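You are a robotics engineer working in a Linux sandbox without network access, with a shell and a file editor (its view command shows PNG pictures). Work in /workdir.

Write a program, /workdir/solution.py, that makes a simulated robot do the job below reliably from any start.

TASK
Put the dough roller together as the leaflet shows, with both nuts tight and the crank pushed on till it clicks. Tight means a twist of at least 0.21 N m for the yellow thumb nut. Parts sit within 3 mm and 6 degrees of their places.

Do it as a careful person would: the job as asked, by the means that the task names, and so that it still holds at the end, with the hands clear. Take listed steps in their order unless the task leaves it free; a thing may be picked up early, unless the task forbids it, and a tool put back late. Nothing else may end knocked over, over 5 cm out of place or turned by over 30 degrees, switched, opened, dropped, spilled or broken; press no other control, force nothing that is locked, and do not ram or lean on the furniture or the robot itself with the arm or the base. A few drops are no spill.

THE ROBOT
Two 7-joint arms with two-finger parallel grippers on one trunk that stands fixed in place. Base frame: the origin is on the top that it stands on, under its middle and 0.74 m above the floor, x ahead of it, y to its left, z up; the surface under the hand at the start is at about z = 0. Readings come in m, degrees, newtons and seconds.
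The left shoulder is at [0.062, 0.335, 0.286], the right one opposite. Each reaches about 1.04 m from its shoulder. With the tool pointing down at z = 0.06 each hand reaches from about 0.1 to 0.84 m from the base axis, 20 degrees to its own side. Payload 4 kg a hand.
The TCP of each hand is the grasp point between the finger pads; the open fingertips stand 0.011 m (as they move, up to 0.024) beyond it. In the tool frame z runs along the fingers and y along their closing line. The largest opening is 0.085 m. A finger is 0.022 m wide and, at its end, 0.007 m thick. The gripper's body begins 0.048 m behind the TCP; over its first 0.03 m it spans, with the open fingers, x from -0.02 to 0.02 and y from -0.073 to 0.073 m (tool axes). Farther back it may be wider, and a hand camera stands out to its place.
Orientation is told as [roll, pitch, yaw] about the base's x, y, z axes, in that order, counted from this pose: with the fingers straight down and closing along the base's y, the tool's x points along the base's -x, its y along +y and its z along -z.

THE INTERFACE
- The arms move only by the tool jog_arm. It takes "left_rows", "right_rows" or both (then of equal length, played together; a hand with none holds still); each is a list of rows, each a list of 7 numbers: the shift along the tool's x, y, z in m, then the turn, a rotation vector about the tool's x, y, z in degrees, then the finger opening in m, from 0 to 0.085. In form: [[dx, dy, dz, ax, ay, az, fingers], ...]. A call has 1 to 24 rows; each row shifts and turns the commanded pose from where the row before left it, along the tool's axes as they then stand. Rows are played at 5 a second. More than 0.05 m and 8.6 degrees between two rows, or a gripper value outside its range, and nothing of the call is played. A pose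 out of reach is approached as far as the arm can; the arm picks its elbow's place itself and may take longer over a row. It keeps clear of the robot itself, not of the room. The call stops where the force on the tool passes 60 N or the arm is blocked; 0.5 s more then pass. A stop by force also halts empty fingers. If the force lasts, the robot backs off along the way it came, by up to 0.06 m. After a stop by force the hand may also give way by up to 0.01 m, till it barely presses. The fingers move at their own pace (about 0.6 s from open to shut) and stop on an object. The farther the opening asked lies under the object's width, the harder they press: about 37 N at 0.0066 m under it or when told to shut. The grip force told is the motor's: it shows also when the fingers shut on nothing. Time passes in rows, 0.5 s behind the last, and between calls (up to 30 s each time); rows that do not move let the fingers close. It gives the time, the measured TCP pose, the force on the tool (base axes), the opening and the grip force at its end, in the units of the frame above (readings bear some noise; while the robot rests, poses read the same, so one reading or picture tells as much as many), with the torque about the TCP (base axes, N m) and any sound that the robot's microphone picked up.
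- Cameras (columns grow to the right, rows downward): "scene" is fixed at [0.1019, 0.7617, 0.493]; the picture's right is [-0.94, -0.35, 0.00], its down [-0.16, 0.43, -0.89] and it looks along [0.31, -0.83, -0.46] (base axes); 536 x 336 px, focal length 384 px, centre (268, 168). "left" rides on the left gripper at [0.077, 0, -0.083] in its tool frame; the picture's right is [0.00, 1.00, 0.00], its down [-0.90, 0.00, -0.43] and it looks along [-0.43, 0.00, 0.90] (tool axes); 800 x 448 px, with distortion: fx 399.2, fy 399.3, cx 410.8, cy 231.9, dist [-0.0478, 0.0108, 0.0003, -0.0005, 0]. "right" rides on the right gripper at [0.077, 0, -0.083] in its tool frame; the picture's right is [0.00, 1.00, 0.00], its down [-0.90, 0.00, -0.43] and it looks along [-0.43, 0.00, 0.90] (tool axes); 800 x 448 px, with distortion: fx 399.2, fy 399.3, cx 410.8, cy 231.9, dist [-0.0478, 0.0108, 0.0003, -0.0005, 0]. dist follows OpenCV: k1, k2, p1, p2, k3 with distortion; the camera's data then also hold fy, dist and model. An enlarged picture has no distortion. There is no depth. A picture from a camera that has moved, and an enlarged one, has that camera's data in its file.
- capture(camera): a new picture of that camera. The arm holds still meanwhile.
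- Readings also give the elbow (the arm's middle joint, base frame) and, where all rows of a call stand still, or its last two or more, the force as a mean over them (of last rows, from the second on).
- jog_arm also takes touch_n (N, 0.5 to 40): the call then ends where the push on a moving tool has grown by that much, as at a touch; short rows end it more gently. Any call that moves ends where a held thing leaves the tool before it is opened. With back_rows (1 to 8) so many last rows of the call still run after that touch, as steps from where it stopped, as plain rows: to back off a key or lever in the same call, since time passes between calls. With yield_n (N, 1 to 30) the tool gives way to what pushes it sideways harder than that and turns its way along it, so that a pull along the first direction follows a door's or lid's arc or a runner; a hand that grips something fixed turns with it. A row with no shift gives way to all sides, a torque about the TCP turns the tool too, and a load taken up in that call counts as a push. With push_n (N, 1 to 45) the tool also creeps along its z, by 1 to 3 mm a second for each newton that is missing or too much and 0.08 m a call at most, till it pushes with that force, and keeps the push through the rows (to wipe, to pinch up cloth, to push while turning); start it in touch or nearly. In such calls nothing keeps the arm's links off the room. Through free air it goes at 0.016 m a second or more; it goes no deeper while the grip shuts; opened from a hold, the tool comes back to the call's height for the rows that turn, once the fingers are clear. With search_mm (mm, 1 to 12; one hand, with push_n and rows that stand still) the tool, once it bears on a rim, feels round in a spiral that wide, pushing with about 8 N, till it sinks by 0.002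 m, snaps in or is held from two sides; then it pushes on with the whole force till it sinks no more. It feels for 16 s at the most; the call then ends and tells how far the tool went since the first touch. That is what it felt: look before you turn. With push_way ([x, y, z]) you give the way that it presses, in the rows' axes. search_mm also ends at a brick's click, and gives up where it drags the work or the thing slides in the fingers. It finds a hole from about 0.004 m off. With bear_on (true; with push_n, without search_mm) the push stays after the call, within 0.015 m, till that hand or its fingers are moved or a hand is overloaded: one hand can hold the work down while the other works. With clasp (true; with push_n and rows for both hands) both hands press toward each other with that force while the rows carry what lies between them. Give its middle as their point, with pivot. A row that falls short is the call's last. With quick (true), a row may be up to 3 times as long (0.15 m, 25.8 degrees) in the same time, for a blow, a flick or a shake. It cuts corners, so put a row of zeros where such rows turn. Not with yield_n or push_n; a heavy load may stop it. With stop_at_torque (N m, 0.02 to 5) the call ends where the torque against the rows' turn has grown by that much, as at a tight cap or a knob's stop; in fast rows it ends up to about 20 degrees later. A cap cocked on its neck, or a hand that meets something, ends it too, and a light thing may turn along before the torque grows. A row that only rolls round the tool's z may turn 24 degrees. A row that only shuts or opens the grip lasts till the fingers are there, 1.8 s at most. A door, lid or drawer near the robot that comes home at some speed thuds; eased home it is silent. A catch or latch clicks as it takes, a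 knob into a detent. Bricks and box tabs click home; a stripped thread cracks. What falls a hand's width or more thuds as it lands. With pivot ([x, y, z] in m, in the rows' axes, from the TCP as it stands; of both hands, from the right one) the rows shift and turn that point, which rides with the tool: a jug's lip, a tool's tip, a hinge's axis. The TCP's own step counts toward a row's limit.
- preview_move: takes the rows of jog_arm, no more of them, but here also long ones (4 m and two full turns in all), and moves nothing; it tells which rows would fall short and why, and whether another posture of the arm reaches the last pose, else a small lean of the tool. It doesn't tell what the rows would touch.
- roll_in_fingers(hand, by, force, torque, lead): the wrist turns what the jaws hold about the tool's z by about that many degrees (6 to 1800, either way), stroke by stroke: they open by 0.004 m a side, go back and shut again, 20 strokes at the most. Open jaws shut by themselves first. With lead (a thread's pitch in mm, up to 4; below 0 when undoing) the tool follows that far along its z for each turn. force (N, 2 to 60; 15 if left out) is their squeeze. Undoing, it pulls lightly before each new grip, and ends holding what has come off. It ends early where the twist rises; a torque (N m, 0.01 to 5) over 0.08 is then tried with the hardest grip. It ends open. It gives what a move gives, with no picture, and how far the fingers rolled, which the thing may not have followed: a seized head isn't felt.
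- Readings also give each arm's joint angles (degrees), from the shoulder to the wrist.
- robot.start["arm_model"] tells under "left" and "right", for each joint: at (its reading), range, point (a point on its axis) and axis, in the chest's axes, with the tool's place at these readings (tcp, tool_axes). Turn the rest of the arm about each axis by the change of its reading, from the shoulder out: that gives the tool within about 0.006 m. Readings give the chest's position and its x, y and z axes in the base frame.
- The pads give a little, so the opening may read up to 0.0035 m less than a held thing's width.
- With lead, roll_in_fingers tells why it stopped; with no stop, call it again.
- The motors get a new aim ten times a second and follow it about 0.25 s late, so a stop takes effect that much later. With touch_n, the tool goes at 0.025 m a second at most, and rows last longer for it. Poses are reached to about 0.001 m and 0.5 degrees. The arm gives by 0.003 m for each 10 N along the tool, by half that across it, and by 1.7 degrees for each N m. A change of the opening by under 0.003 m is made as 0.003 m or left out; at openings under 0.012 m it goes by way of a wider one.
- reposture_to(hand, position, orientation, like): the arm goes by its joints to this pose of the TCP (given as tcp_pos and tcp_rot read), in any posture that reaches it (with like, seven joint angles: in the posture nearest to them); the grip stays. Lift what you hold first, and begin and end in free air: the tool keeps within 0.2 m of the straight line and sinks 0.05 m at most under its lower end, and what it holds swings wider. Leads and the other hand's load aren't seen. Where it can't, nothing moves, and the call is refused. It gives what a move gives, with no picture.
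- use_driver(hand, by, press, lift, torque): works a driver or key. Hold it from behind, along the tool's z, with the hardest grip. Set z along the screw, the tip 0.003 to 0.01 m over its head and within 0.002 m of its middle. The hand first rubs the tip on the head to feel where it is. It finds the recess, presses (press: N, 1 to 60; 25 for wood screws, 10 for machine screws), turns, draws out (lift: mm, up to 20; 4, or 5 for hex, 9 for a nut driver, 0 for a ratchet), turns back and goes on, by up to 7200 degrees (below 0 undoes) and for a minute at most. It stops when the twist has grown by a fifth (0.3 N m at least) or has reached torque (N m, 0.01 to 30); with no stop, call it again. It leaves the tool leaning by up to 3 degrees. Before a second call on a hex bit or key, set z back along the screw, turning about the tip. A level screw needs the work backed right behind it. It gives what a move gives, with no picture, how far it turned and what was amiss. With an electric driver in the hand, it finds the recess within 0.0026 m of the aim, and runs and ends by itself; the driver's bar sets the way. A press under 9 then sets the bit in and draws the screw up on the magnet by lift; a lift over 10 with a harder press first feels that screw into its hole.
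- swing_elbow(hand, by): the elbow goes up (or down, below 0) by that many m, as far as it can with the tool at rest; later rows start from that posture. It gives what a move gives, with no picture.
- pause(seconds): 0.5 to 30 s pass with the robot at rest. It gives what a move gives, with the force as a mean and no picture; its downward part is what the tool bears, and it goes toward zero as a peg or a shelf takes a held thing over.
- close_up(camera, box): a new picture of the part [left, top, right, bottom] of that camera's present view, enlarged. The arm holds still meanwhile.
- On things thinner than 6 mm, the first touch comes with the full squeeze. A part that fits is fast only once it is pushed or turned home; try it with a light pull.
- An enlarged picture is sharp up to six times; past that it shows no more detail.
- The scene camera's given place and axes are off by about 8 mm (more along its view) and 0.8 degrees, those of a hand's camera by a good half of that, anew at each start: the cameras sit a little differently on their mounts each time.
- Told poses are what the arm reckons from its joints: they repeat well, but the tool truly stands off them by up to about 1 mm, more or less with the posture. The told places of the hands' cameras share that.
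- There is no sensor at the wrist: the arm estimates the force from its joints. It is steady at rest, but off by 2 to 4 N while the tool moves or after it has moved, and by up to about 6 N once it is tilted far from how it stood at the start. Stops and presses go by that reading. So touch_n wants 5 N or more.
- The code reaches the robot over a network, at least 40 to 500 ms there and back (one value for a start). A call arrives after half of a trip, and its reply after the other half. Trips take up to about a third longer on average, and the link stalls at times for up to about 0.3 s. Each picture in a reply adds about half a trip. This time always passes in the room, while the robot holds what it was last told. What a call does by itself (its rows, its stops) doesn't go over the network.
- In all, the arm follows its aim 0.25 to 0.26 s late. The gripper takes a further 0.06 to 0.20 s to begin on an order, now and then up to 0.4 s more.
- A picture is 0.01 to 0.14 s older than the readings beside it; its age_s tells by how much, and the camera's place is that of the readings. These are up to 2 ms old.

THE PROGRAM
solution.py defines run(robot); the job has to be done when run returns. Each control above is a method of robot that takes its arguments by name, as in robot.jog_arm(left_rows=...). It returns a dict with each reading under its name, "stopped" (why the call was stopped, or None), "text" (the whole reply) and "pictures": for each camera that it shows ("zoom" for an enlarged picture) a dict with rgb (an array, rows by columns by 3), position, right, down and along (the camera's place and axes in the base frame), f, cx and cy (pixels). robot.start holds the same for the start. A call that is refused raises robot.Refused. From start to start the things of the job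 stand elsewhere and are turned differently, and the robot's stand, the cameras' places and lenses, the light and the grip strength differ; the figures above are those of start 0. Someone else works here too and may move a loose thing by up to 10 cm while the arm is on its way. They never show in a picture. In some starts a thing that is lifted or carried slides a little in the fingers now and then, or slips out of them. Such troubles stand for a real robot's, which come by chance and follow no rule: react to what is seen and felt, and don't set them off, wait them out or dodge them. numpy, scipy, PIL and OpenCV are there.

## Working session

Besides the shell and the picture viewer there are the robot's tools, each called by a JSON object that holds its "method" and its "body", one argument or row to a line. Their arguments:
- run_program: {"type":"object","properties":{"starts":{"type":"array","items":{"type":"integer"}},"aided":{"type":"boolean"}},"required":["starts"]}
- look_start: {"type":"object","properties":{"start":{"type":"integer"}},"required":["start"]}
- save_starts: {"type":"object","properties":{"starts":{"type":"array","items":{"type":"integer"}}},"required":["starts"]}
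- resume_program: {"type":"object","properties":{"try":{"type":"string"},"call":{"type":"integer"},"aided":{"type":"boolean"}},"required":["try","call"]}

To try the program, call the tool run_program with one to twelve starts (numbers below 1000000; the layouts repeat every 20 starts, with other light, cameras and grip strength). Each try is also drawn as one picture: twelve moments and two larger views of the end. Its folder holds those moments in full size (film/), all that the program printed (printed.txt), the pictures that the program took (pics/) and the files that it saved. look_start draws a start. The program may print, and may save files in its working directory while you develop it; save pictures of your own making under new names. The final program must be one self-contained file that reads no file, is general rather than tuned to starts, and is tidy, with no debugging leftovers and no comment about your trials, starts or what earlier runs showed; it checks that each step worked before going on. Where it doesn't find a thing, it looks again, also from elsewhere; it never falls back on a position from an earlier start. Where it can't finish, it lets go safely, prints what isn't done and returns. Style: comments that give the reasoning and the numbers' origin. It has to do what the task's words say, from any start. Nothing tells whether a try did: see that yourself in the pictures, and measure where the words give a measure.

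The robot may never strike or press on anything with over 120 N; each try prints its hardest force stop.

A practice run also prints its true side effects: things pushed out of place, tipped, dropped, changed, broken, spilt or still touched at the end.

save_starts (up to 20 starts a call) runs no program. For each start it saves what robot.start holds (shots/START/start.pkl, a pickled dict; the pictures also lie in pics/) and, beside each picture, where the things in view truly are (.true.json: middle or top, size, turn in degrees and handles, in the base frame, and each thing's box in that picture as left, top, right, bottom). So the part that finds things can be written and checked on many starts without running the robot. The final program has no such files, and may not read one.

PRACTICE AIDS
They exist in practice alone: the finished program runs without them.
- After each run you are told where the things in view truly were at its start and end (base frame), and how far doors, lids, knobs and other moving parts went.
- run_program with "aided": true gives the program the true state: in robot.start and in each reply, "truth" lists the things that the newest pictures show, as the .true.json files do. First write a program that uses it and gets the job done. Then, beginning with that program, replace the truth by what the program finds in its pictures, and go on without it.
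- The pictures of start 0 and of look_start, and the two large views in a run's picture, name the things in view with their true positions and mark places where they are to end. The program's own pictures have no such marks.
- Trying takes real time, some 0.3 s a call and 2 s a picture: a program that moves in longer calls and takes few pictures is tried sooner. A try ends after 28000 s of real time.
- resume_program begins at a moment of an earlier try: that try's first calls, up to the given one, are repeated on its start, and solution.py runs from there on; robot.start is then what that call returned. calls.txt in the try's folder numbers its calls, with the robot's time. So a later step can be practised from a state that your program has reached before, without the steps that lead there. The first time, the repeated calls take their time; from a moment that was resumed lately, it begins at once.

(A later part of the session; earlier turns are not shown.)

View /workdir/tmp/a.png

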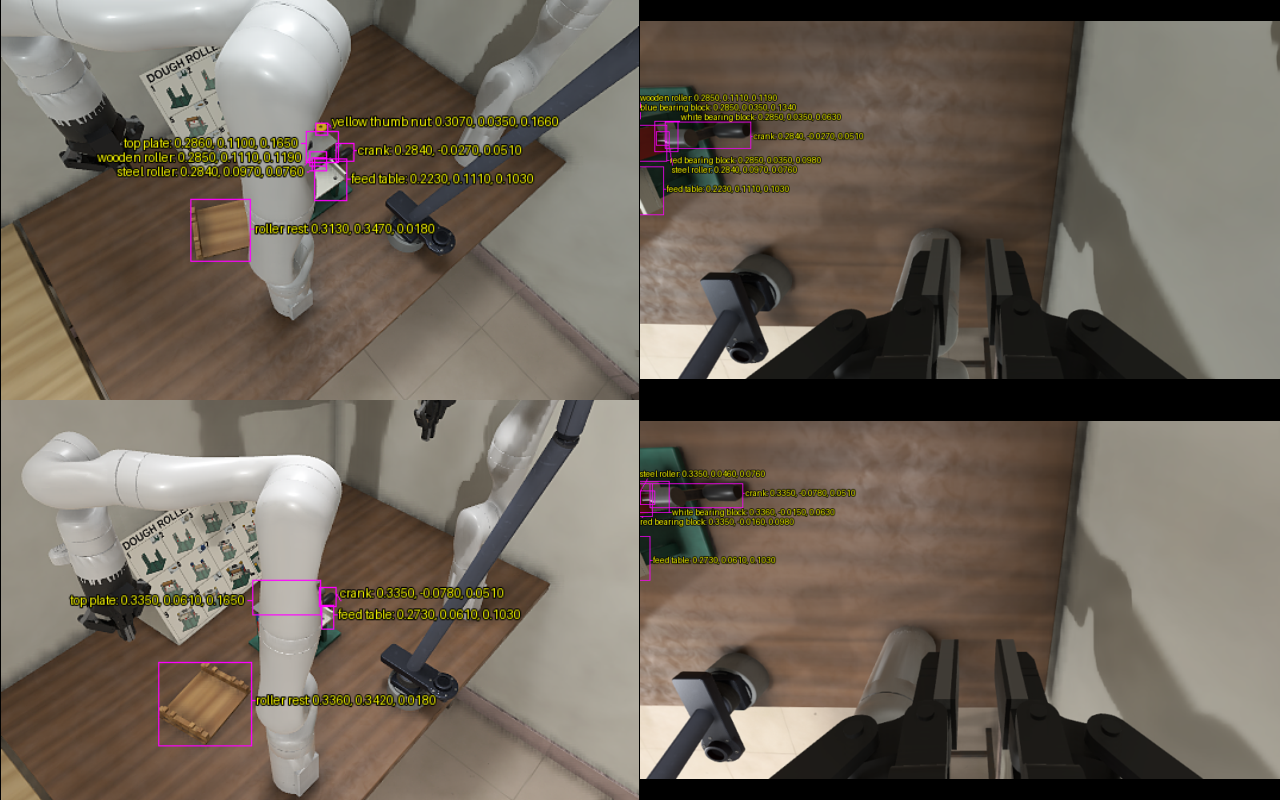

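{"method": "run_program", "body": {
  "starts": [120,121,122,123,124,125,126,127,128,129],
  "aided": true
}}

```text
start 120: the program ran to its end; ended at 1451 s after 499 calls; force stops 0; side effects: none; picture: runs/026_start120/film.png
truly, at the start (base frame, m): white bearing block middle [0.478, 0.048, 0.013], turned 60.0 degrees; red bearing block middle [0.195, 0.188, 0.021], turned -136.0 degrees; red bearing block middle [0.42, -0.23, 0.021], turned -102.0 degrees; blue bearing block middle [0.274, 0.334, 0.015], turned 27.0 degrees; blue bearing block middle [0.419, -0.515, 0.015], turned 158.0 degrees; steel roller middle [0.403, 0.21, 0.034], turned 13.0 degrees; wooden roller middle [0.478, 0.242, 0.034], turned 13.0 degrees; top plate middle [0.298, -0.367, 0.015], turned 10.0 degrees; feed table middle [0.469, -0.094, 0.013], turned -115.0 degrees; crank middle [0.556, -0.252, 0.012], turned -9.0 degrees; yellow thumb nut middle [0.491, -0.495, 0.009], turned 108.0 degrees; yellow thumb nut middle [0.48, -0.222, 0.009], turned -86.0 degrees; dough roller frame middle [0.315, -0.04, 0.084], turned -90.0 degrees; leaflet middle [0.648, 0.027, 0.133], turned -89.0 degrees; roller rest middle [0.439, 0.233, 0.018], turned -77.0 degrees
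truly, at the end (base frame, m): white bearing block middle [0.335, 0.036, 0.063], turned 90.0 degrees; white bearing block middle [0.336, -0.115, 0.063], turned 90.0 degrees; red bearing block middle [0.335, -0.115, 0.098], turned 90.0 degrees; red bearing block middle [0.335, 0.036, 0.098], turned -90.0 degrees; blue bearing block middle [0.335, -0.115, 0.134], turned -90.0 degrees; blue bearing block middle [0.336, 0.035, 0.134], turned -90.0 degrees; steel roller middle [0.335, -0.054, 0.076], turned -180.0 degrees; wooden roller middle [0.335, -0.04, 0.119], turned 177.0 degrees; top plate middle [0.334, -0.04, 0.165], turned -90.0 degrees; feed table middle [0.272, -0.04, 0.103], turned -90.0 degrees; crank middle [0.335, -0.179, 0.051], turned 179.0 degrees; yellow thumb nut middle [0.356, -0.115, 0.166], turned 84.0 degrees; yellow thumb nut middle [0.314, 0.035, 0.166], turned -108.0 degrees
The dough roller is put together.

start 121: the program ran to its end; ended at 1570 s after 607 calls; force stops 0; side effects: none; picture: runs/026_start121/film.png
truly, at the start (base frame, m): white bearing block middle [0.069, 0.148, 0.013], turned 88.0 degrees; white bearing block middle [0.273, -0.437, 0.013], turned -46.0 degrees; red bearing block middle [0.084, 0.215, 0.021], turned -107.0 degrees; red bearing block middle [0.441, -0.478, 0.021], turned -37.0 degrees; blue bearing block middle [0.228, 0.09, 0.015], turned -125.0 degrees; blue bearing block middle [0.252, -0.342, 0.015], turned -51.0 degrees; steel roller middle [0.323, 0.127, 0.034], turned 6.0 degrees; wooden roller middle [0.401, 0.15, 0.034], turned 6.0 degrees; top plate middle [0.418, -0.329, 0.015], turned -6.0 degrees; feed table middle [0.133, -0.113, 0.013], turned -131.0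 degrees; crank middle [0.544, -0.492, 0.012], turned -3.0 degrees; yellow thumb nut middle [0.463, -0.155, 0.009], turned -12.0 degrees; leaflet middle [0.624, -0.125, 0.133], turned -90.0 degrees; dough roller frame middle [0.315, -0.14, 0.084], turned -90.0 degrees; roller rest middle [0.361, 0.146, 0.018], turned -84.0 degrees
truly, at the end (base frame, m): white bearing block middle [0.336, -0.064, 0.063], turned -90.0 degrees; white bearing block middle [0.336, -0.215, 0.063], turned -90.0 degrees; red bearing block middle [0.336, -0.215, 0.098], turned -89.0 degrees; red bearing block middle [0.335, -0.064, 0.098], turned 90.0 degrees; blue bearing block middle [0.335, -0.064, 0.134], turned -90.0 degrees; blue bearing block middle [0.336, -0.215, 0.134], turned 90.0 degrees; steel roller middle [0.336, -0.155, 0.076], turned -180.0 degrees; wooden roller middle [0.336, -0.139, 0.119], turned 3.0 degrees; top plate middle [0.336, -0.139, 0.165], turned 90.0 degrees; feed table middle [0.273, -0.14, 0.103], turned -90.0 degrees; crank middle [0.334, -0.279, 0.051], turned 180.0 degrees; yellow thumb nut middle [0.357, -0.215, 0.166], turned 5.0 degrees; yellow thumb nut middle [0.314, -0.065, 0.166], turned -24.0 degrees
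Trouble: the left arm stopped on its way: stopped (left hand): the held thing left the tool; the commanded pose is now the measured one.
Trouble: the feed table is not between the fingers as meant.
The dough roller is put together.

start 122: the program ran to its end; ended at 1694 s after 598 calls; force stops 0; side effects: none; picture: runs/026_start122/film.png
truly, at the start (base frame, m): white bearing block middle [0.197, 0.353, 0.013], turned -118.0 degrees; white bearing block middle [0.358, -0.37, 0.013], turned 36.0 degrees; red bearing block middle [0.3, 0.311, 0.021], turned -100.0 degrees; red bearing block middle [0.46, -0.419, 0.021], turned 117.0 degrees; blue bearing block middle [0.165, 0.204, 0.015], turned 148.0 degrees; blue bearing block middle [0.453, -0.063, 0.015], turned 124.0 degrees; steel roller middle [0.389, 0.282, 0.034], turned 10.0 degrees; wooden roller middle [0.465, 0.31, 0.034], turned 10.0 degrees; top plate middle [0.309, -0.188, 0.015], turned -110.0 degrees; feed table middle [0.46, 0.077, 0.013], turned 96.0 degrees; crank middle [0.518, -0.279, 0.012], turned 27.0 degrees; yellow thumb nut middle [0.191, 0.049, 0.009], turned -69.0 degrees; yellow thumb nut middle [0.077, -0.206, 0.009], turned 169.0 degrees; leaflet middle [0.644, 0.06, 0.133], turned -90.0 degrees; roller rest middle [0.426, 0.303, 0.018], turned -80.0 degrees; dough roller frame middle [0.315, 0.06, 0.084], turned -90.0 degrees
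truly, at the end (base frame, m): white bearing block middle [0.335, -0.014, 0.063], turned 90.0 degrees; red bearing block middle [0.335, -0.015, 0.098], turned 90.0 degrees; red bearing block middle [0.335, 0.136, 0.098], turned 90.0 degrees; blue bearing block middle [0.335, -0.014, 0.134], turned 90.0 degrees; steel roller middle [0.334, 0.048, 0.076], turned 180.0 degrees; wooden roller middle [0.335, 0.059, 0.119], turned 176.0 degrees; top plate middle [0.335, 0.061, 0.165], turned -90.0 degrees; feed table middle [0.273, 0.06, 0.103], turned -90.0 degrees; crank middle [0.333, -0.077, 0.051], turned 179.0 degrees; yellow thumb nut middle [0.313, 0.135, 0.166], turned -84.0 degrees; yellow thumb nut middle [0.357, -0.015, 0.166], turned 143.0 degrees; roller rest middle [0.425, 0.303, 0.018], turned -80.0 degrees
Trouble: the left arm stopped on its way: stopped (left hand): the held thing left the tool; the commanded pose is now the measured one.
Trouble: the left hand stopped short: stopped in row 7 (left hand): the held thing left the tool; the commanded pose is now the measured one.
The dough roller is put together.

start 123: the program ran to its end; ended at 1466 s after 595 calls; force stops 0; side effects: none; picture: runs/026_start123/film.png
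truly, at the start (base frame, m): white bearing block middle [0.121, 0.106, 0.013], turned 128.0 degrees; white bearing block middle [0.091, -0.053, 0.013], turned -40.0 degrees; red bearing block middle [0.047, 0.12, 0.021], turned -46.0 degrees; red bearing block middle [0.064, -0.119, 0.021], turned -24.0 degrees; blue bearing block middle [0.168, 0.31, 0.015], turned 25.0 degrees; blue bearing block middle [0.191, -0.046, 0.015], turned 174.0 degrees; steel roller middle [0.27, 0.396, 0.034], turned -24.0 degrees; wooden roller middle [0.349, 0.377, 0.034], turned -24.0 degrees; top plate middle [0.26, -0.349, 0.015], turned 7.0 degrees; feed table middle [0.397, -0.082, 0.013], turned -91.0 degrees; crank middle [0.513, -0.188, 0.012], turned -16.0 degrees; yellow thumb nut middle [0.254, -0.133, 0.009], turned 13.0 degrees; yellow thumb nut middle [0.286, -0.035, 0.009], turned -128.0 degrees; roller rest middle [0.313, 0.393, 0.018], turned -114.0 degrees; dough roller frame middle [0.265, 0.11, 0.084], turned -90.0 degrees; leaflet middle [0.559, 0.148, 0.133], turned -90.0 degrees
truly, at the end (base frame, m): white bearing block middle [0.285, 0.035, 0.063], turned -90.0 degrees; red bearing block middle [0.285, 0.035, 0.098], turned 90.0 degrees; blue bearing block middle [0.285, 0.035, 0.134], turned -90.0 degrees; steel roller middle [0.284, 0.096, 0.076], turned -180.0 degrees; wooden roller middle [0.285, 0.111, 0.119], turned 177.0 degrees; top plate middle [0.284, 0.11, 0.165], turned 90.0 degrees; feed table middle [0.222, 0.11, 0.103], turned -90.0 degrees; crank middle [0.283, -0.028, 0.051], turned 180.0 degrees; yellow thumb nut middle [0.263, 0.185, 0.166], turned -7.0 degrees; yellow thumb nut middle [0.306, 0.035, 0.166], turned -145.0 degrees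; roller rest middle [0.312, 0.393, 0.018], turned -114.0 degrees
Trouble: the steel roller lies otherwise than it seemed.
Trouble: reposture_to was refused: it found no way there; nothing moved.
The dough roller is put together.

start 124: the program ran to its end; ended at 1495 s after 561 calls; force stops 0; side effects: none; picture: runs/026_start124/film.png
truly, at the start (base frame, m): red bearing block middle [0.565, 0.357, 0.021], turned -34.0 degrees; red bearing block middle [0.128, 0.056, 0.021], turned -76.0 degrees; blue bearing block middle [0.116, 0.171, 0.015], turned 104.0 degrees; blue bearing block middle [0.431, -0.229, 0.015], turned 81.0 degrees; steel roller middle [0.334, 0.36, 0.034], turned 8.0 degrees; wooden roller middle [0.412, 0.385, 0.034], turned 7.0 degrees; top plate middle [0.345, -0.104, 0.015], turned -105.0 degrees; feed table middle [0.463, -0.033, 0.013], turned -86.0 degrees; crank middle [0.539, -0.236, 0.012], turned 0.0 degrees; yellow thumb nut middle [0.296, -0.316, 0.009], turned 70.0 degrees; yellow thumb nut middle [0.233, -0.181, 0.009], turned 12.0 degrees; roller rest middle [0.372, 0.38, 0.018], turned -83.0 degrees; dough roller frame middle [0.315, 0.11, 0.084], turned -90.0 degrees; leaflet middle [0.639, 0.041, 0.133], turned -91.0 degrees
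truly, at the end (base frame, m): white bearing block middle [0.334, 0.035, 0.063], turned 90.0 degrees; white bearing block middle [0.334, 0.186, 0.063], turned 90.0 degrees; red bearing block middle [0.334, 0.186, 0.098], turned -90.0 degrees; red bearing block middle [0.335, 0.036, 0.098], turned 90.0 degrees; blue bearing block middle [0.334, 0.035, 0.134], turned -90.0 degrees; blue bearing block middle [0.334, 0.186, 0.134], turned -90.0 degrees; steel roller middle [0.334, 0.097, 0.076], turned -180.0 degrees; wooden roller middle [0.335, 0.11, 0.119], turned 177.0 degrees; top plate middle [0.335, 0.11, 0.165], turned -90.0 degrees; feed table middle [0.272, 0.111, 0.103], turned -90.0 degrees; crank middle [0.333, -0.027, 0.051], turned 179.0 degrees; yellow thumb nut middle [0.356, 0.035, 0.166], turned 56.0 degrees; yellow thumb nut middle [0.313, 0.185, 0.166], turned 6.0 degrees; roller rest middle [0.372, 0.38, 0.018], turned -83.0 degrees
Trouble: the steel roller lies otherwise than it seemed.
The dough roller is put together.

start 125: the program ran to its end; ended at 1554 s after 563 calls; force stops 0; side effects: none; picture: runs/026_start125/film.png
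truly, at the start (base frame, m): white bearing block middle [0.195, 0.19, 0.013], turned 43.0 degrees; white bearing block middle [0.136, -0.178, 0.013], turned 166.0 degrees; red bearing block middle [0.443, 0.104, 0.021], turned -101.0 degrees; red bearing block middle [0.202, -0.103, 0.021], turned -18.0 degrees; blue bearing block middle [0.233, 0.241, 0.015], turned -76.0 degrees; blue bearing block middle [0.111, -0.059, 0.015], turned -46.0 degrees; steel roller middle [0.342, 0.255, 0.034], turned 19.0 degrees; wooden roller middle [0.414, 0.294, 0.034], turned 19.0 degrees; top plate middle [0.321, -0.214, 0.015], turned 92.0 degrees; feed table middle [0.441, -0.164, 0.013], turned -98.0 degrees; crank middle [0.551, -0.246, 0.012], turned -23.0 degrees; yellow thumb nut middle [0.246, -0.334, 0.009], turned 103.0 degrees; yellow thumb nut middle [0.24, -0.407, 0.009], turned 65.0 degrees; leaflet middle [0.637, 0.108, 0.133], turned -92.0 degrees; dough roller frame middle [0.315, 0.01, 0.084], turned -90.0 degrees; roller rest middle [0.376, 0.282, 0.018], turned -72.0 degrees
truly, at the end (base frame, m): white bearing block middle [0.335, 0.086, 0.063], turned -90.0 degrees; white bearing block middle [0.335, -0.066, 0.063], turned -90.0 degrees; red bearing block middle [0.335, 0.086, 0.098], turned -90.0 degrees; red bearing block middle [0.335, -0.066, 0.098], turned 90.0 degrees; blue bearing block middle [0.335, -0.066, 0.134], turned 90.0 degrees; steel roller middle [0.335, -0.004, 0.076], turned 180.0 degrees; wooden roller middle [0.336, 0.009, 0.119], turned 177.0 degrees; top plate middle [0.336, 0.01, 0.165], turned 90.0 degrees; feed table middle [0.274, 0.011, 0.103], turned -90.0 degrees; crank middle [0.334, -0.128, 0.051], turned 179.0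 degrees; yellow thumb nut middle [0.314, 0.085, 0.166], turned 83.0 degrees; yellow thumb nut middle [0.357, -0.065, 0.166], turned 163.0 degrees; roller rest middle [0.376, 0.282, 0.018], turned -72.0 degrees
The dough roller is put together.

start 126: the program ran to its end; ended at 1342 s after 532 calls; force stops 0; side effects: none; picture: runs/026_start126/film.png
truly, at the start (base frame, m): white bearing block middle [0.196, 0.257, 0.013], turned -141.0 degrees; white bearing block middle [0.116, 0.002, 0.013], turned -173.0 degrees; red bearing block middle [0.489, 0.313, 0.021], turned 164.0 degrees; red bearing block middle [0.076, -0.218, 0.021], turned -20.0 degrees; blue bearing block middle [0.19, -0.133, 0.015], turned -155.0 degrees; steel roller middle [0.311, 0.406, 0.034], turned 12.0 degrees; wooden roller middle [0.387, 0.437, 0.034], turned 12.0 degrees; top plate middle [0.359, -0.09, 0.015], turned -110.0 degrees; feed table middle [0.329, -0.279, 0.013], turned -87.0 degrees; crank middle [0.474, -0.145, 0.012], turned -1.0 degrees; yellow thumb nut middle [0.502, -0.034, 0.009], turned 150.0 degrees; yellow thumb nut middle [0.447, 0.164, 0.009], turned 117.0 degrees; dough roller frame middle [0.315, 0.16, 0.084], turned -90.0 degrees; leaflet middle [0.653, 0.14, 0.133], turned -90.0 degrees; roller rest middle [0.347, 0.429, 0.018], turned -78.0 degrees
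truly, at the end (base frame, m): white bearing block middle [0.334, 0.236, 0.063], turned -90.0 degrees; white bearing block middle [0.335, 0.085, 0.063], turned -90.0 degrees; red bearing block middle [0.335, 0.236, 0.098], turned -90.0 degrees; red bearing block middle [0.335, 0.085, 0.098], turned -89.0 degrees; blue bearing block middle [0.335, 0.086, 0.134], turned 90.0 degrees; steel roller middle [0.334, 0.148, 0.076], turned -180.0 degrees; wooden roller middle [0.335, 0.16, 0.119], turned 177.0 degrees; top plate middle [0.336, 0.16, 0.165], turned -90.0 degrees; feed table middle [0.273, 0.161, 0.103], turned -90.0 degrees; crank middle [0.334, 0.024, 0.051], turned 179.0 degrees; yellow thumb nut middle [0.356, 0.085, 0.166], turned 121.0 degrees; yellow thumb nut middle [0.313, 0.235, 0.166], turned 100.0 degrees; roller rest middle [0.347, 0.429, 0.018], turned -78.0 degrees
The dough roller is put together.

start 127: the program ran to its end; ended at 1556 s after 589 calls; force stops 0; side effects: none; picture: runs/026_start127/film.png
truly, at the start (base frame, m): white bearing block middle [0.381, 0.163, 0.013], turned 21.0 degrees; white bearing block middle [0.134, 0.09, 0.013], turned 21.0 degrees; red bearing block middle [0.444, 0.295, 0.021], turned 96.0 degrees; red bearing block middle [0.063, 0.103, 0.021], turned 117.0 degrees; blue bearing block middle [0.063, 0.228, 0.015], turned -173.0 degrees; blue bearing block middle [0.122, -0.027, 0.015], turned -107.0 degrees; steel roller middle [0.257, 0.346, 0.034], turned -21.0 degrees; wooden roller middle [0.337, 0.331, 0.034], turned -21.0 degrees; top plate middle [0.278, -0.203, 0.015], turned 83.0 degrees; feed table middle [0.241, -0.055, 0.013], turned 178.0 degrees; crank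 middle [0.425, -0.248, 0.012], turned -17.0 degrees; yellow thumb nut middle [-0.009, -0.214, 0.009], turned -163.0 degrees; yellow thumb nut middle [0.138, -0.226, 0.009], turned 79.0 degrees; leaflet middle [0.597, 0.058, 0.133], turned -92.0 degrees; roller rest middle [0.3, 0.346, 0.018], turned -111.0 degrees; dough roller frame middle [0.265, 0.11, 0.084], turned -90.0 degrees
truly, at the end (base frame, m): white bearing block middle [0.286, 0.035, 0.063], turned 90.0 degrees; white bearing block middle [0.285, 0.186, 0.063], turned -90.0 degrees; red bearing block middle [0.285, 0.186, 0.098], turned 90.0 degrees; red bearing block middle [0.285, 0.035, 0.098], turned -90.0 degrees; blue bearing block middle [0.285, 0.035, 0.134], turned -90.0 degrees; blue bearing block middle [0.285, 0.185, 0.134], turned -90.0 degrees; steel roller middle [0.285, 0.096, 0.076], turned -180.0 degrees; wooden roller middle [0.285, 0.111, 0.119], turned 3.0 degrees; top plate middle [0.284, 0.111, 0.164], turned 90.0 degrees; feed table middle [0.223, 0.11, 0.103], turned -90.0 degrees; crank middle [0.285, -0.028, 0.051], turned 179.0 degrees; yellow thumb nut middle [0.307, 0.035, 0.166], turned 171.0 degrees; yellow thumb nut middle [0.264, 0.185, 0.166], turned 55.0 degrees; roller rest middle [0.297, 0.346, 0.018], turned -110.0 degrees
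Trouble: the steel roller lies otherwise than it seemed.
The dough roller is put together.

start 128: the program ran to its end; ended at 1316 s after 495 calls; force stops 0; side effects: none; picture: runs/026_start128/film.png
truly, at the start (base frame, m): white bearing block middle [0.489, 0.085, 0.013], turned -33.0 degrees; white bearing block middle [0.44, -0.037, 0.013], turned 98.0 degrees; red bearing block middle [0.112, 0.149, 0.021], turned 128.0 degrees; red bearing block middle [0.214, -0.405, 0.021], turned -82.0 degrees; blue bearing block middle [0.538, 0.362, 0.015], turned -82.0 degrees; blue bearing block middle [0.251, -0.172, 0.015], turned -53.0 degrees; steel roller middle [0.313, 0.231, 0.034], turned 15.0 degrees; wooden roller middle [0.387, 0.265, 0.034], turned 14.0 degrees; top plate middle [0.363, -0.245, 0.015], turned -86.0 degrees; feed table middle [0.157, -0.105, 0.013], turned 67.0 degrees; crank middle [0.559, -0.301, 0.012], turned -25.0 degrees; yellow thumb nut middle [0.193, -0.266, 0.009], turned 141.0 degrees; yellow thumb nut middle [0.441, -0.135, 0.009], turned -126.0 degrees; leaflet middle [0.638, 0.036, 0.133], turned -90.0 degrees; dough roller frame middle [0.315, 0.01, 0.084], turned -90.0 degrees; roller rest middle [0.348, 0.255, 0.018], turned -76.0 degrees
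truly, at the end (base frame, m): white bearing block middle [0.335, 0.086, 0.063], turned 90.0 degrees; white bearing block middle [0.336, -0.064, 0.063], turned 90.0 degrees; red bearing block middle [0.335, 0.086, 0.098], turned 90.0 degrees; red bearing block middle [0.335, -0.064, 0.098], turned 90.0 degrees; blue bearing block middle [0.335, -0.064, 0.134], turned 90.0 degrees; steel roller middle [0.335, -0.005, 0.076], turned -180.0 degrees; wooden roller middle [0.335, 0.01, 0.119], turned 176.0 degrees; top plate middle [0.335, 0.01, 0.165], turned -90.0 degrees; feed table middle [0.273, 0.01, 0.103], turned -90.0 degrees; crank middle [0.335, -0.129, 0.051], turned 179.0 degrees; roller rest middle [0.348, 0.255, 0.018], turned -75.0 degrees
The dough roller is put together.

start 129: the program ran to its end; ended at 1757 s after 591 calls; force stops 0; side effects: none; picture: runs/026_start129/film.png
truly, at the start (base frame, m): white bearing block middle [0.405, 0.371, 0.013], turned -11.0 degrees; white bearing block middle [0.212, -0.052, 0.013], turned -116.0 degrees; red bearing block middle [0.168, 0.391, 0.021], turned 138.0 degrees; red bearing block middle [0.3, 0.011, 0.021], turned -112.0 degrees; blue bearing block middle [0.421, 0.171, 0.015], turned 139.0 degrees; blue bearing block middle [0.088, -0.123, 0.015], turned 177.0 degrees; steel roller middle [0.246, 0.447, 0.034], turned -1.0 degrees; wooden roller middle [0.326, 0.461, 0.034], turned -1.0 degrees; top plate middle [0.288, -0.114, 0.015], turned -88.0 degrees; feed table middle [0.407, 0.006, 0.013], turned 95.0 degrees; crank middle [0.452, -0.198, 0.012], turned -6.0 degrees; yellow thumb nut middle [0.223, -0.142, 0.009], turned -179.0 degrees; yellow thumb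 nut middle [0.417, 0.109, 0.009], turned 118.0 degrees; roller rest middle [0.286, 0.461, 0.018], turned -91.0 degrees; leaflet middle [0.565, 0.155, 0.133], turned -92.0 degrees; dough roller frame middle [0.265, 0.16, 0.084], turned -90.0 degrees
truly, at the end (base frame, m): white bearing block middle [0.284, 0.085, 0.063], turned -90.0 degrees; white bearing block middle [0.285, 0.236, 0.063], turned 90.0 degrees; red bearing block middle [0.285, 0.085, 0.098], turned 90.0 degrees; blue bearing block middle [0.285, 0.085, 0.134], turned -91.0 degrees; steel roller middle [0.284, 0.147, 0.076], turned 180.0 degrees; wooden roller middle [0.285, 0.16, 0.119], turned 176.0 degrees; top plate middle [0.285, 0.16, 0.165], turned -90.0 degrees; feed table middle [0.224, 0.16, 0.103], turned -90.0 degrees; crank middle [0.283, 0.023, 0.051], turned 179.0 degrees; yellow thumb nut middle [0.307, 0.085, 0.166], turned 162.0 degrees; yellow thumb nut middle [0.264, 0.235, 0.166], turned 105.0 degrees; roller rest middle [0.286, 0.461, 0.018], turned -91.0 degrees
Trouble: the white block lies otherwise than it seemed.
Trouble: the feed table stuck on its way in.
The dough roller is put together.
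```

```bash
cd /workdir; c(){ sed -E 's/array//g; s/ +/ /g' | cut -c1-${1:-190}; }; for s in 025_start116 026_start123 026_start124 026_start127; do echo == $s; grep -B1 'steel roller lies' runs/$s/log.txt | head -1 | c 260; grep -m2 'PLAN steel' runs/$s/log.txt | c; done; grep -A1 'INSPECT thumb' runs/026_start128/log.txt | c; for s in 122 126 128; do echo == $s; awk '/heard.*snap/{p=1} /INSPECT crank/{print;p=0} p' runs/026_start$s/log.txt | grep -v -e TEXT -e ' rep ' | head -9 | c 170; done
```

```text
== 025_start116
 notice 0.6s ['white:0.53', 'steel:0.50'] lost [] new [] shifted [('steel roller', ([-5.53, 0.49, 0. ]))]
PLAN steel roller left 2.2 [373.53 373.89 33.5 ] rank 0 tilt 0 slide 0.0 0.2s
PLAN steel roller left 1.4 [368. 374.38 33.5 ] rank 0 tilt 10 slide 0.004 0.2s
== 026_start123
 notice 0.7s ['white:0.58', 'blue :0.65', 'steel:0.41'] lost [] new [] shifted [('blue block', ([-1.96, -1.57, 0. ])), ('steel roller', ([-4.11, -5.46, 0. ]))]
PLAN steel roller left 3.8 [271.29 398.7 33.5 ] rank 0 tilt 10 slide 0.004 0.1s
PLAN steel roller left 4.5 [267.19 393.24 33.5 ] rank 0 tilt 10 slide 0.004 0.1s
== 026_start124
 notice 0.4s ['white:0.70', 'steel:0.51'] lost [] new [] shifted [('steel roller', ([ 4.52, -32.33, 0. ]))]
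PLAN steel roller left 2.0 [329.95 391.71 33.5 ] rank 0 tilt 0 slide 0.0 0.3s
PLAN steel roller left 2.6 [334.47 359.38 33.5 ] rank 0 tilt 0 slide 0.0 0.3s
== 026_start127
 notice 0.5s ['white:0.55', 'steel:0.38'] lost [] new [] shifted [('steel roller', ([-5.67, -0.98, 0. ]))]
PLAN steel roller right 2.0 [260.07 348.46 33.5 ] rank 0 tilt 10 slide 0.002 0.1s
PLAN steel roller right 2.3 [254.4 347.47 33.5 ] rank 0 tilt 10 slide 0.002 0.1s
INSPECT thumb nut (([ 0. , -0.01, -0.24]), ([1.01, 0.67, 0.09])) frame [315.47 9.47] 0.2
 TRUTH yellow thumb nut [0.193, -0.266, 0.009] 141.0 0
--
INSPECT thumb nut (([-0.01, -0.23, -0.08]), ([-1.21, 0.25, 0.13])) frame [315.83 11.34] 0.0
 TRUTH yellow thumb nut [0.357, -0.065, 0.166] 106.0 0
== 122
 #581 t1659 jog r 4 {'push_n': 26} [366.8 -61.7 83.8] [ 1.4 -22.3 179.6] F [ -1.9 -26. 4.3] M [-0.23 -0.36 0.54] w 7.2 31.1 J {'heard': 'snap'}
 #582 t1661 jog r 4 {'push_n': 2} [365.3 -62.5 84.1] [ 0.1 -21.9 179.7] F [ 0.1 -2. 0.6] M [-0.15 -0.25 0.04] w 7.2 30.5 J 
 #584 close_up {'camera': 'right', 'box': [192, 98, 753, 412]}
 fit see_load crank q 0.65 moved [ 0.14 -0.45 0.16] [-0.03 0.23 0.12]
 fit see_frame frame q 0.57 moved [ 0.26 -0.51 0.08] [-0.05 0.02 0.05]
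 #585 t1665 jog r 2 [365.7 -61.9 83.7] [ -0.1 -22. 179.6] F [ 0.6 -0.2 1.3] M [-0.12 -0.23 0.12] w 14.8 0.1 J 
 #586 t1666 jog r 4 [380.2 -62.4 121.3] [ 0.1 -21.8 179.6] F [-1.5 1.8 0.7] M [-0.19 -0.44 0.08] w 15.2 0.0 J 
 #587 t1668 jog l 4 [334.4 73.8 232.7] [-0.2 -0.1 45.1] F [-1. 1.1 -0.3] M [-0.13 -0.08 0.03] w 0.0 25.0 J 
 #588 t1669 jog l 1 [333.9 74.2 242.8] [ 0.2 0.5 45.1] F [-0.6 1.3 -1.4] M [-0.19 0.15 -0.02] w 0.0 25.4 J 
== 126
 #519 t1319 jog r 4 {'push_n': 21} [366.5 37.6 83.4] [ 0.7 -22.4 179.8] F [ -1.2 -20.2 5.9] M [-0.3 0.13 0.24] w 7.2 31.5 J {'heard': 'snap'}
 #520 t1320 jog r 4 {'push_n': 2} [365.3 37. 83.9] [ -0.2 -22. 179.7] F [ 0.7 -2.2 2.3] M [-0.43 0.08 -0.06] w 7.2 31.7 J 
 #522 close_up {'camera': 'right', 'box': [139, 69, 800, 439]}
 fit see_load crank q 0.73 moved [-0.33 -0.1 0.06] [0.01 0.25 0.13]
 fit see_frame frame q 0.76 moved [-0.17 -0.11 0.04] [-0.06 0.02 -0.03]
 #523 t1324 jog r 2 [364.9 37.8 83. ] [ -0.3 -22.1 179.6] F [ 0.6 -0.7 0.4] M [-0.29 0.01 -0.22] w 14.9 0.1 J 
 #524 t1325 jog r 4 [380.6 36.7 121.1] [ -0.3 -22. 179.7] F [1.7 0.6 0. ] M [-0.16 0.4 -0.11] w 15.1 0.1 J 
 #525 t1327 jog l 4 [334.5 174. 234.7] [-0.2 0. 45.3] F [ 0.2 -0.6 1.3] M [-0.06 -0.13 -0.32] w 0.0 25.8 J 
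 #526 t1328 jog l 1 [334.3 173.3 243.5] [ 0.5 0.1 45.2] F [-0.5 0.6 -0.2] M [-0.2 -0.08 -0.31] w 0.0 25.6 J 
== 128
 #479 t1290 jog r 4 {'push_n': 26} [ 366.9 -112.2 84. ] [ 1.4 -22.4 180. ] F [ -3.7 -26. 3.3] M [-0.14 -0.05 0.58] w 7.2 40.5 J {'heard': 'snap'}
 #480 t1291 jog r 4 {'push_n': 2} [ 366.6 -112.8 84. ] [ 0.3 -22. -179.9] F [-2.9 -2.4 -0.8] M [0.12 0.1 0.33] w 7.2 40.9 J 
 #482 close_up {'camera': 'right', 'box': [196, 109, 748, 418]}
 fit see_load crank q 0.67 moved [ 0.06 -0.13 0.37] [0.15 0.21 0.21]
 fit see_frame frame q 0.48 moved [-0.48 -0.18 -0.02] [ 0.02 -0.01 0. ]
 #483 t1294 jog r 1 [ 366.2 -113.4 84. ] [ 0.2 -22. 180. ] F [-2.3 1.1 -1.1] M [0.14 0.03 0.17] w 7.2 40.9 J 
 #484 t1294 jog r 1 [ 366.6 -114.8 83.9] [ 0.1 -22.1 -179.9] F [-3.3 1.1 0. ] M [0.18 0.12 0.1 ] w 7.2 40.4 J 
 #485 t1296 jog r 2 [ 367.7 -115.8 84.3] [ 0.1 -22.1 -180. ] F [-0.8 -1. -0.6] M [ 0.13 0.06 -0.17] w 15.2 0.1 J 
 #486 t1297 jog r 4 [ 381. -112.7 120.8] [ 0.5 -21.7 179.9] F [-0.9 -0.4 -1. ] M [ 0.02 0.01 -0.14] w 15.2 0.1 J 
```

```bash
cd /workdir && c(){ sed -E 's/array//g; s/ +/ /g' | cut -c1-${1:-190}; }; echo == 123; grep -B3 -A3 REFUSED runs/026_start123/log.txt | c 230; echo == 129; awk '/^STEP 11/{p=1} /^STEP 12/{p=0} p' runs/026_start129/log.txt | grep -v -e close_up -e capture -e TEXT | sed -n '9,42p' | c 170; echo == 121; tmp/ev runs/026_start121 | tail -9; echo == 122;  tmp/ev runs/026_start122 | grep -A3 PRINT
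```

```text
== 123
 #334 t591 jog r 7 [169.5 305.5 117.3] [ -0.4 -19.9 115.4] F [ 0.3 -1.1 0.3] M [ 0.11 0.04 -0.29] w 23.2 35.1 J 
 #336 close_up {'camera': 'right', 'box': [269, 222, 524, 365]}
 fit see_load blue block q 0.9 moved [-0.33 -1.09 1.88] [1.73 0.74 0.22]
REFUSED reposture_to it found no way there; nothing moved {'position': ([0.28, 0.04, 0.29]), 'like': ([ 71.34, 7.38, 0. , 106.94, 22.03, 51.87, 95.2 ])}
PRINT Trouble: reposture_to was refused: it found no way there; nothing moved.
 #338 t595 rep r [168.1 308.1 105.7] [ 0. -18.1 115.3] F [-0.5 -1.1 0.9] M [ 0.04 0.06 -0.25] w 23.2 34.7 J [ 74 47 -1 76 -16 44 -129] 
 #340 close_up {'camera': 'right', 'box': [269, 222, 531, 369]}
== 129
 #444 t1409 jog r 1 [408.3 65.4 79.1] [ 0. 0.1 -174.3] F [ 0. -0.1 0.4] M [-0.09 -0.17 0.04] w 26.0 0.0 J 
 #445 t1412 jog r 10 {'touch_n': 10} [406.7 65.6 32.6] [ 0. 0. -174.9] F [-1.4 0.8 1.3] M [-0.15 -0.39 -0.04] w 26.0 0.1 J 
 #448 t1417 jog r 2 [406.8 65.6 32.9] [ 0. 0.1 -174.8] F [-1.4 0.8 1.2] M [-0.15 -0.42 -0.03] w 6.0 36.7 J 
 #449 t1419 jog r 7 [407.7 65.6 113.3] [ 0. -0.1 -174.8] F [-1.1 0.5 -1.6] M [-0.14 -0.29 -0.12] w 6.0 36.5 J 
 fit see_load feed table q 0.81 moved [ 0.55 -0.41 0.85] [-0.29 0.12 0.29]
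 #452 t1427 rep r [333.4 162.6 341.3] [ 11.5 18.1 -85.7] F [ 0.7 -1.6 -2.4] M [ 0. -0.03 -0.18] w 6.0 37.3 J [61 20 0 80 0 59 32] 
 #453 t1432 rep r [189.5 102.6 216.9] [-0.4 0.3 -0.6] F [-0.7 0.9 0.3] M [-0.19 -0.14 0.2 ] w 6.0 36.5 J [ 73 24 0 92 0 64 106] 
 fit see_load feed table q 0.58 moved [-0.11 -0.06 0.66] [-0.03 3.33 -0.04]
 fit see_frame frame q 0.64 moved [ 0.98 -0.7 0.61] [-0.01 0. 0.07]
 #456 t1436 jog r 1 [190.6 101.6 217.3] [-0.1 -3.2 0.1] F [-1.7 0.1 -1.3] M [-0.2 -0.3 0.01] w 6.0 37.4 J 
 #457 t1440 jog r 16 {'touch_n': 10} [195.5 101.3 137.3] [-0.2 -3.3 -0.4] F [-1.4 -0.2 0.2] M [-0.12 -0.24 0. ] w 6.0 36.5 J 
 fit see_load feed table q 0.57 moved [-0.52 0.11 0.42] [-0.04 0.61 -0. ]
 fit see_frame frame q 0.66 moved [-0.08 0.31 0.58] [-0.02 -0.01 0.05]
 #460 t1444 jog r 1 [196. 102.1 137.3] [-0.3 -3.9 0. ] F [-2. -0.1 -0.9] M [-0.15 -0.35 -0.05] w 6.0 36.2 J 
 #461 t1446 jog r 1 [196.4 101.2 137.9] [-0.2 -3.8 -0.1] F [-1.2 0.3 -0.4] M [-0.22 -0.23 -0.09] w 6.0 36.4 J 
 #462 t1447 jog r 1 [196.4 101.2 137.9] [-0.2 -3.8 -0.1] F [-1.3 0.2 -0.5] M [-0.2 -0.24 -0.08] w 6.0 36.5 J 
 #463 t1448 jog r 1 [195.5 102.1 137.7] [-0.3 -3.8 -0.6] F [ 0. -0.5 0.2] M [ 0. -0.2 -0.14] w 6.0 36.6 J 
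 #464 t1450 jog r 5 {'touch_n': 10} [215.2 102.1 132.3] [ 0.1 -3.4 -0.1] F [-1.3 -0.5 0. ] M [-0.13 -0.25 -0.06] w 6.0 36.6 J 
 fit see_load feed table q 0.57 moved [-0.29 -0.26 0.66] [-0.15 0.31 -0.02]
 fit see_frame frame q 0.55 moved [-0.48 -0.27 0.23] [-0.01 0. -0.02]
 #467 t1454 jog r 1 [215.8 101. 131.1] [-0.1 -4.2 -0.1] F [-1.6 -0.2 -0.7] M [-0.2 -0.35 -0.19] w 6.0 36.1 J 
 #468 t1455 jog r 1 [216. 101. 131.] [-0.1 -4.2 -0.1] F [-1.6 -0.3 -0.9] M [-0.21 -0.36 -0.2 ] w 6.0 36.0 J 
 #469 t1456 jog r 1 [215.2 102.3 131.9] [-0.1 -4.2 -0.6] F [-1. -0.4 -1.7] M [-0.15 -0.23 -0.28] w 6.0 36.8 J 
 #470 t1457 jog r 1 [215.7 101.3 130.6] [-0.2 -4.1 -0.1] F [-0.9 0.8 -1.9] M [-0.35 -0.23 -0.18] w 6.0 36.8 J 
 #471 t1459 jog r 3 {'touch_n': 9} [215.9 101.8 124.1] [ 0.4 -4.1 -0.1] F [-0.9 -0.3 2.3] M [-0.17 -0.1 -0.04] w 6.0 36.2 J {'stopped': "stopped in row 3 (right hand): th
 #472 t1474 jog r 4 {'push_n': 10, 'search_mm': 3} [214.9 99.5 123.2] [ 2.9 -3.2 -3.4] F [-0.9 -0.1 1.4] M [-0.08 -0.3 -0.11] w 6.0 36.3 J {'stopped': 'stopped in row 4 (
 #473 t1475 jog r 2 {'touch_n': 9} [215.6 100.1 123.3] [ 1.6 -3.9 -1.4] F [-1.5 0.4 0.8] M [-0.11 -0.21 0.22] w 6.0 36.3 J {'stopped': "stopped in row 2 (right hand): the
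 #474 t1492 jog r 4 {'push_n': 10, 'search_mm': 3} [217. 98.5 121.9] [ 2.5 -0.8 -1.8] F [-1.2 0.2 0.2] M [-0.14 -0.06 -0.04] w 6.0 36.3 J {'stopped': 'stopped in row 4 (r
 #475 t1493 jog r 2 {'touch_n': 9} [216.8 100.6 122.9] [ 0.9 -3. -0.8] F [-0.6 0.3 2. ] M [-0.29 -0.1 -0.15] w 6.0 36.8 J {'stopped': "stopped in row 2 (right hand): the 
 #476 t1511 jog r 4 {'push_n': 10, 'search_mm': 3} [217.2 100. 121.8] [ 3.1 -1.4 -1.3] F [-0.7 -6.9 6.8] M [-0.23 -0.02 0.11] w 6.0 36.5 J {'the right tool went since the
OFF [ 1.22 -0.13 3.57]
PRINT Trouble: the feed table stuck on its way in.
 #478 t1514 jog r 1 [215.5 101.9 126.3] [-0.1 -4.1 -1.2] F [ 1.3 -2.6 -1.3] M [-0.3 -0.29 -0.26] w 6.0 36.3 J 
 #479 t1515 jog r 1 [214.8 104. 131.7] [ 0.5 -4.2 -0.2] F [-0.8 -0.5 -1.7] M [-0.12 -0.18 -0.14] w 6.0 36.5 J 
== 121
PLAN thumb nut right 0 [ 361 -559 9. ] rank 0 tilt 0 0.5s
PLAN feed table left 0 [ 133 -111 13. ] rank 0 tilt 0 0.2s
PRINT the left arm stopped on its way: stopped (left hand): the held thing left the tool; the commanded pose is now the 
EXAMINE feed table [ 143 -117 13. ] -> feed table [ 143 -117 13. ] 0 -40
PLAN feed table left 1 [ 143 -117 13. ] rank 0 tilt 0 0.2s
EXAMINE feed table [ 142 -118 13. ] -> feed table [ 142 -119 13. ] 0 -36
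PLAN feed table left 1 [ 142 -119 13. ] rank 0 tilt 10 0.2s
PLAN crank right 1 [ 543 -491 12] rank 0 tilt 0 0.1s
PRINT The dough roller is put together.
== 122
PRINT the left arm stopped on its way: stopped (left hand): the held thing left the tool; the commanded pose is now the 
EXAMINE blue block [451 -63 14] -> blue block [452 -62 14] 0 31
PLAN blue block left 1 [452 -62 14] rank 0 tilt 0 0.8s
PLAN blue block right 1 [163 202 14] rank 0 tilt 0 0.3s
--
PRINT the left hand stopped short: stopped in row 7 (left hand): the held thing left the tool; the commanded pose is now
EXAMINE top plate [ 307 -186 17] -> top plate [ 306 -186 17] 0 162
PLAN top plate right 1 [ 306 -186 17] rank 0 tilt 10 0.2s
PLAN thumb nut right 0 [192 50 9. ] rank 0 tilt 0 0.9s
--
PRINT The dough roller is put together.
```

```bash
cd /workdir && c(){ sed -E 's/array//g; s/ +/ /g' | cut -c1-${1:-190}; }; awk '/^STEP 11/{p=1} /^STEP 12/{p=0} p' runs/026_start121/log.txt | grep -v -e close_up -e capture -e TEXT -e notice | grep -B5 -A1 '^PRINT' | c 150; ls runs/026_start127/pics | head -5; ls runs/026_start127/pics | wc -l;  awk '/^STEP 11/{p=1} /^STEP 12/{p=0} p' runs/026_start129/log.txt | grep -e close_up -e 'see_load' -e TRUTH -e OFF | c 100; python3 tmp/show.py runs/026_start129 2 451 455 459 466
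```

```text
 #453 t1283 jog l 2 [167.6 -64.1 33.4] [ 0. 0.2 139.1] F [-1.5 0. -0.6] M [-0.07 -0.05 0.09] w 6.1 33.7 J 
 #454 t1285 jog l 7 [167.6 -63.1 113.4] [ -0.1 -0.1 138.7] F [ 0.2 0.3 -0.2] M [-0.06 0.18 0.05] w 6.1 33.2 J 
 fit see_load feed table q 0.8 moved [0.45 0.12 0.28] [ 0.34 0.18 -0.12]
 #457 t1288 rep l [165.7 -64. 154. ] [ 0. -0.2 138.7] F [ 1. 0.7 -1.4] M [-0.17 0.23 0.13] w 6.1 33.4 J [ 73 24 -2 107 1 49 -34] 
 #458 t1290 rep l [186.1 -71.1 170.7] [ 0.1 -0.1 150.6] F [-0.5 -0.1 0.3] M [0. 0.03 0.13] w 0.0 28.2 J [ 72 24 -1 103 0 53 -43] {'stopped': 'stopped 
PRINT Trouble: the left arm stopped on its way: stopped (left hand): the held thing left the tool; the commanded pose is now the measured one.
 #460 t1293 jog l 2 [185.9 -71. 170.2] [ 0. -0.1 150.4] F [-0.1 -0.1 0.5] M [0.01 0.11 0.16] w 8.0 0.0 J 
--
 #486 t1353 jog l 2 [ 102.1 -159.3 78. ] [ 0. 0. 140.2] F [ 0. -0.5 -0.5] M [0.11 0.08 0.05] w 26.0 0.1 J 
 #487 t1356 jog l 9 {'touch_n': 10} [ 101.1 -158.5 33.2] [ 0. 0. 140.2] F [-0.2 0. -0.4] M [-0.02 0.03 0.12] w 26.0 0.0 J 
 #490 t1360 jog l 2 [ 101.1 -158.5 33.3] [ 0.1 0. 140.2] F [-0.1 0.2 -0.2] M [-0.06 0.06 0.11] w 6.1 32.9 J 
 #491 t1362 jog l 7 [ 100.8 -159.7 113.3] [ -0.1 -0.2 140.6] F [ 1.1 -1.1 1.8] M [0.12 0.16 0.14] w 0.0 16.7 J {'heard': 'thud'}
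 fit see_load feed table q 0.01 moved [ 0.34 -0.28 -0.03] [-0.16 -0.19 -0.02]
PRINT Trouble: the feed table is not between the fingers as meant.
 #494 t1365 jog l 2 [ 100.8 -159.7 112.8] [ -0.1 -0.2 140.6] F [ 1.2 -1.1 1.9] M [0.12 0.17 0.13] w 8.0 0.1 J 
000_left.json
000_left.png
000_right.json
000_right.png
000_scene.json
238
 #451 close_up {'camera': 'right', 'box': [404, 186, 800, 408]}
 fit see_load feed table q 0.81 moved [ 0.55 -0.41 0.85] [-0.29 0.12 0.29]
 #455 close_up {'camera': 'right', 'box': [219, 115, 800, 440]}
 fit see_load feed table q 0.58 moved [-0.11 -0.06 0.66] [-0.03 3.33 -0.04]
 #459 close_up {'camera': 'right', 'box': [219, 112, 800, 437]}
 fit see_load feed table q 0.57 moved [-0.52 0.11 0.42] [-0.04 0.61 -0. ]
 #466 close_up {'camera': 'right', 'box': [217, 111, 800, 437]}
 fit see_load feed table q 0.57 moved [-0.29 -0.26 0.66] [-0.15 0.31 -0.02]
OFF [ 1.22 -0.13 3.57]
 #502 close_up {'camera': 'right', 'box': [403, 187, 800, 410]}
 fit see_load feed table q 0.81 moved [-0.42 0.16 -1.79] [-0.48 2.81 0.09]
 #522 close_up {'camera': 'right', 'box': [0, 174, 423, 411]}
 fit see_load feed table q 0.81 moved [0.56 0.21 0.45] [ 0.23 -0.2 -0.08]
 #527 close_up {'camera': 'right', 'box': [0, 110, 579, 435]}
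 fit see_load feed table q 0.72 moved [-1.65 0.34 -0.04] [ 0.13 -0.03 -0.04]
 #531 close_up {'camera': 'right', 'box': [0, 106, 584, 433]}
 fit see_load feed table q 0.75 moved [-0.31 0.2 0.01] [0.14 0.05 0.05]
 #536 close_up {'camera': 'right', 'box': [0, 106, 584, 433]}
 fit see_load feed table q 0.72 moved [0.11 0.04 0.03] [0.04 0. 0.03]
OFF [0.23 0.55 0.54]
 #544 close_up {'camera': 'right', 'box': [58, 0, 800, 415]}
 TRUTH feed table [0.224, 0.16, 0.103] -90.0 0
 TRUTH dough roller frame [0.265, 0.16, 0.084] -90.0 0
```

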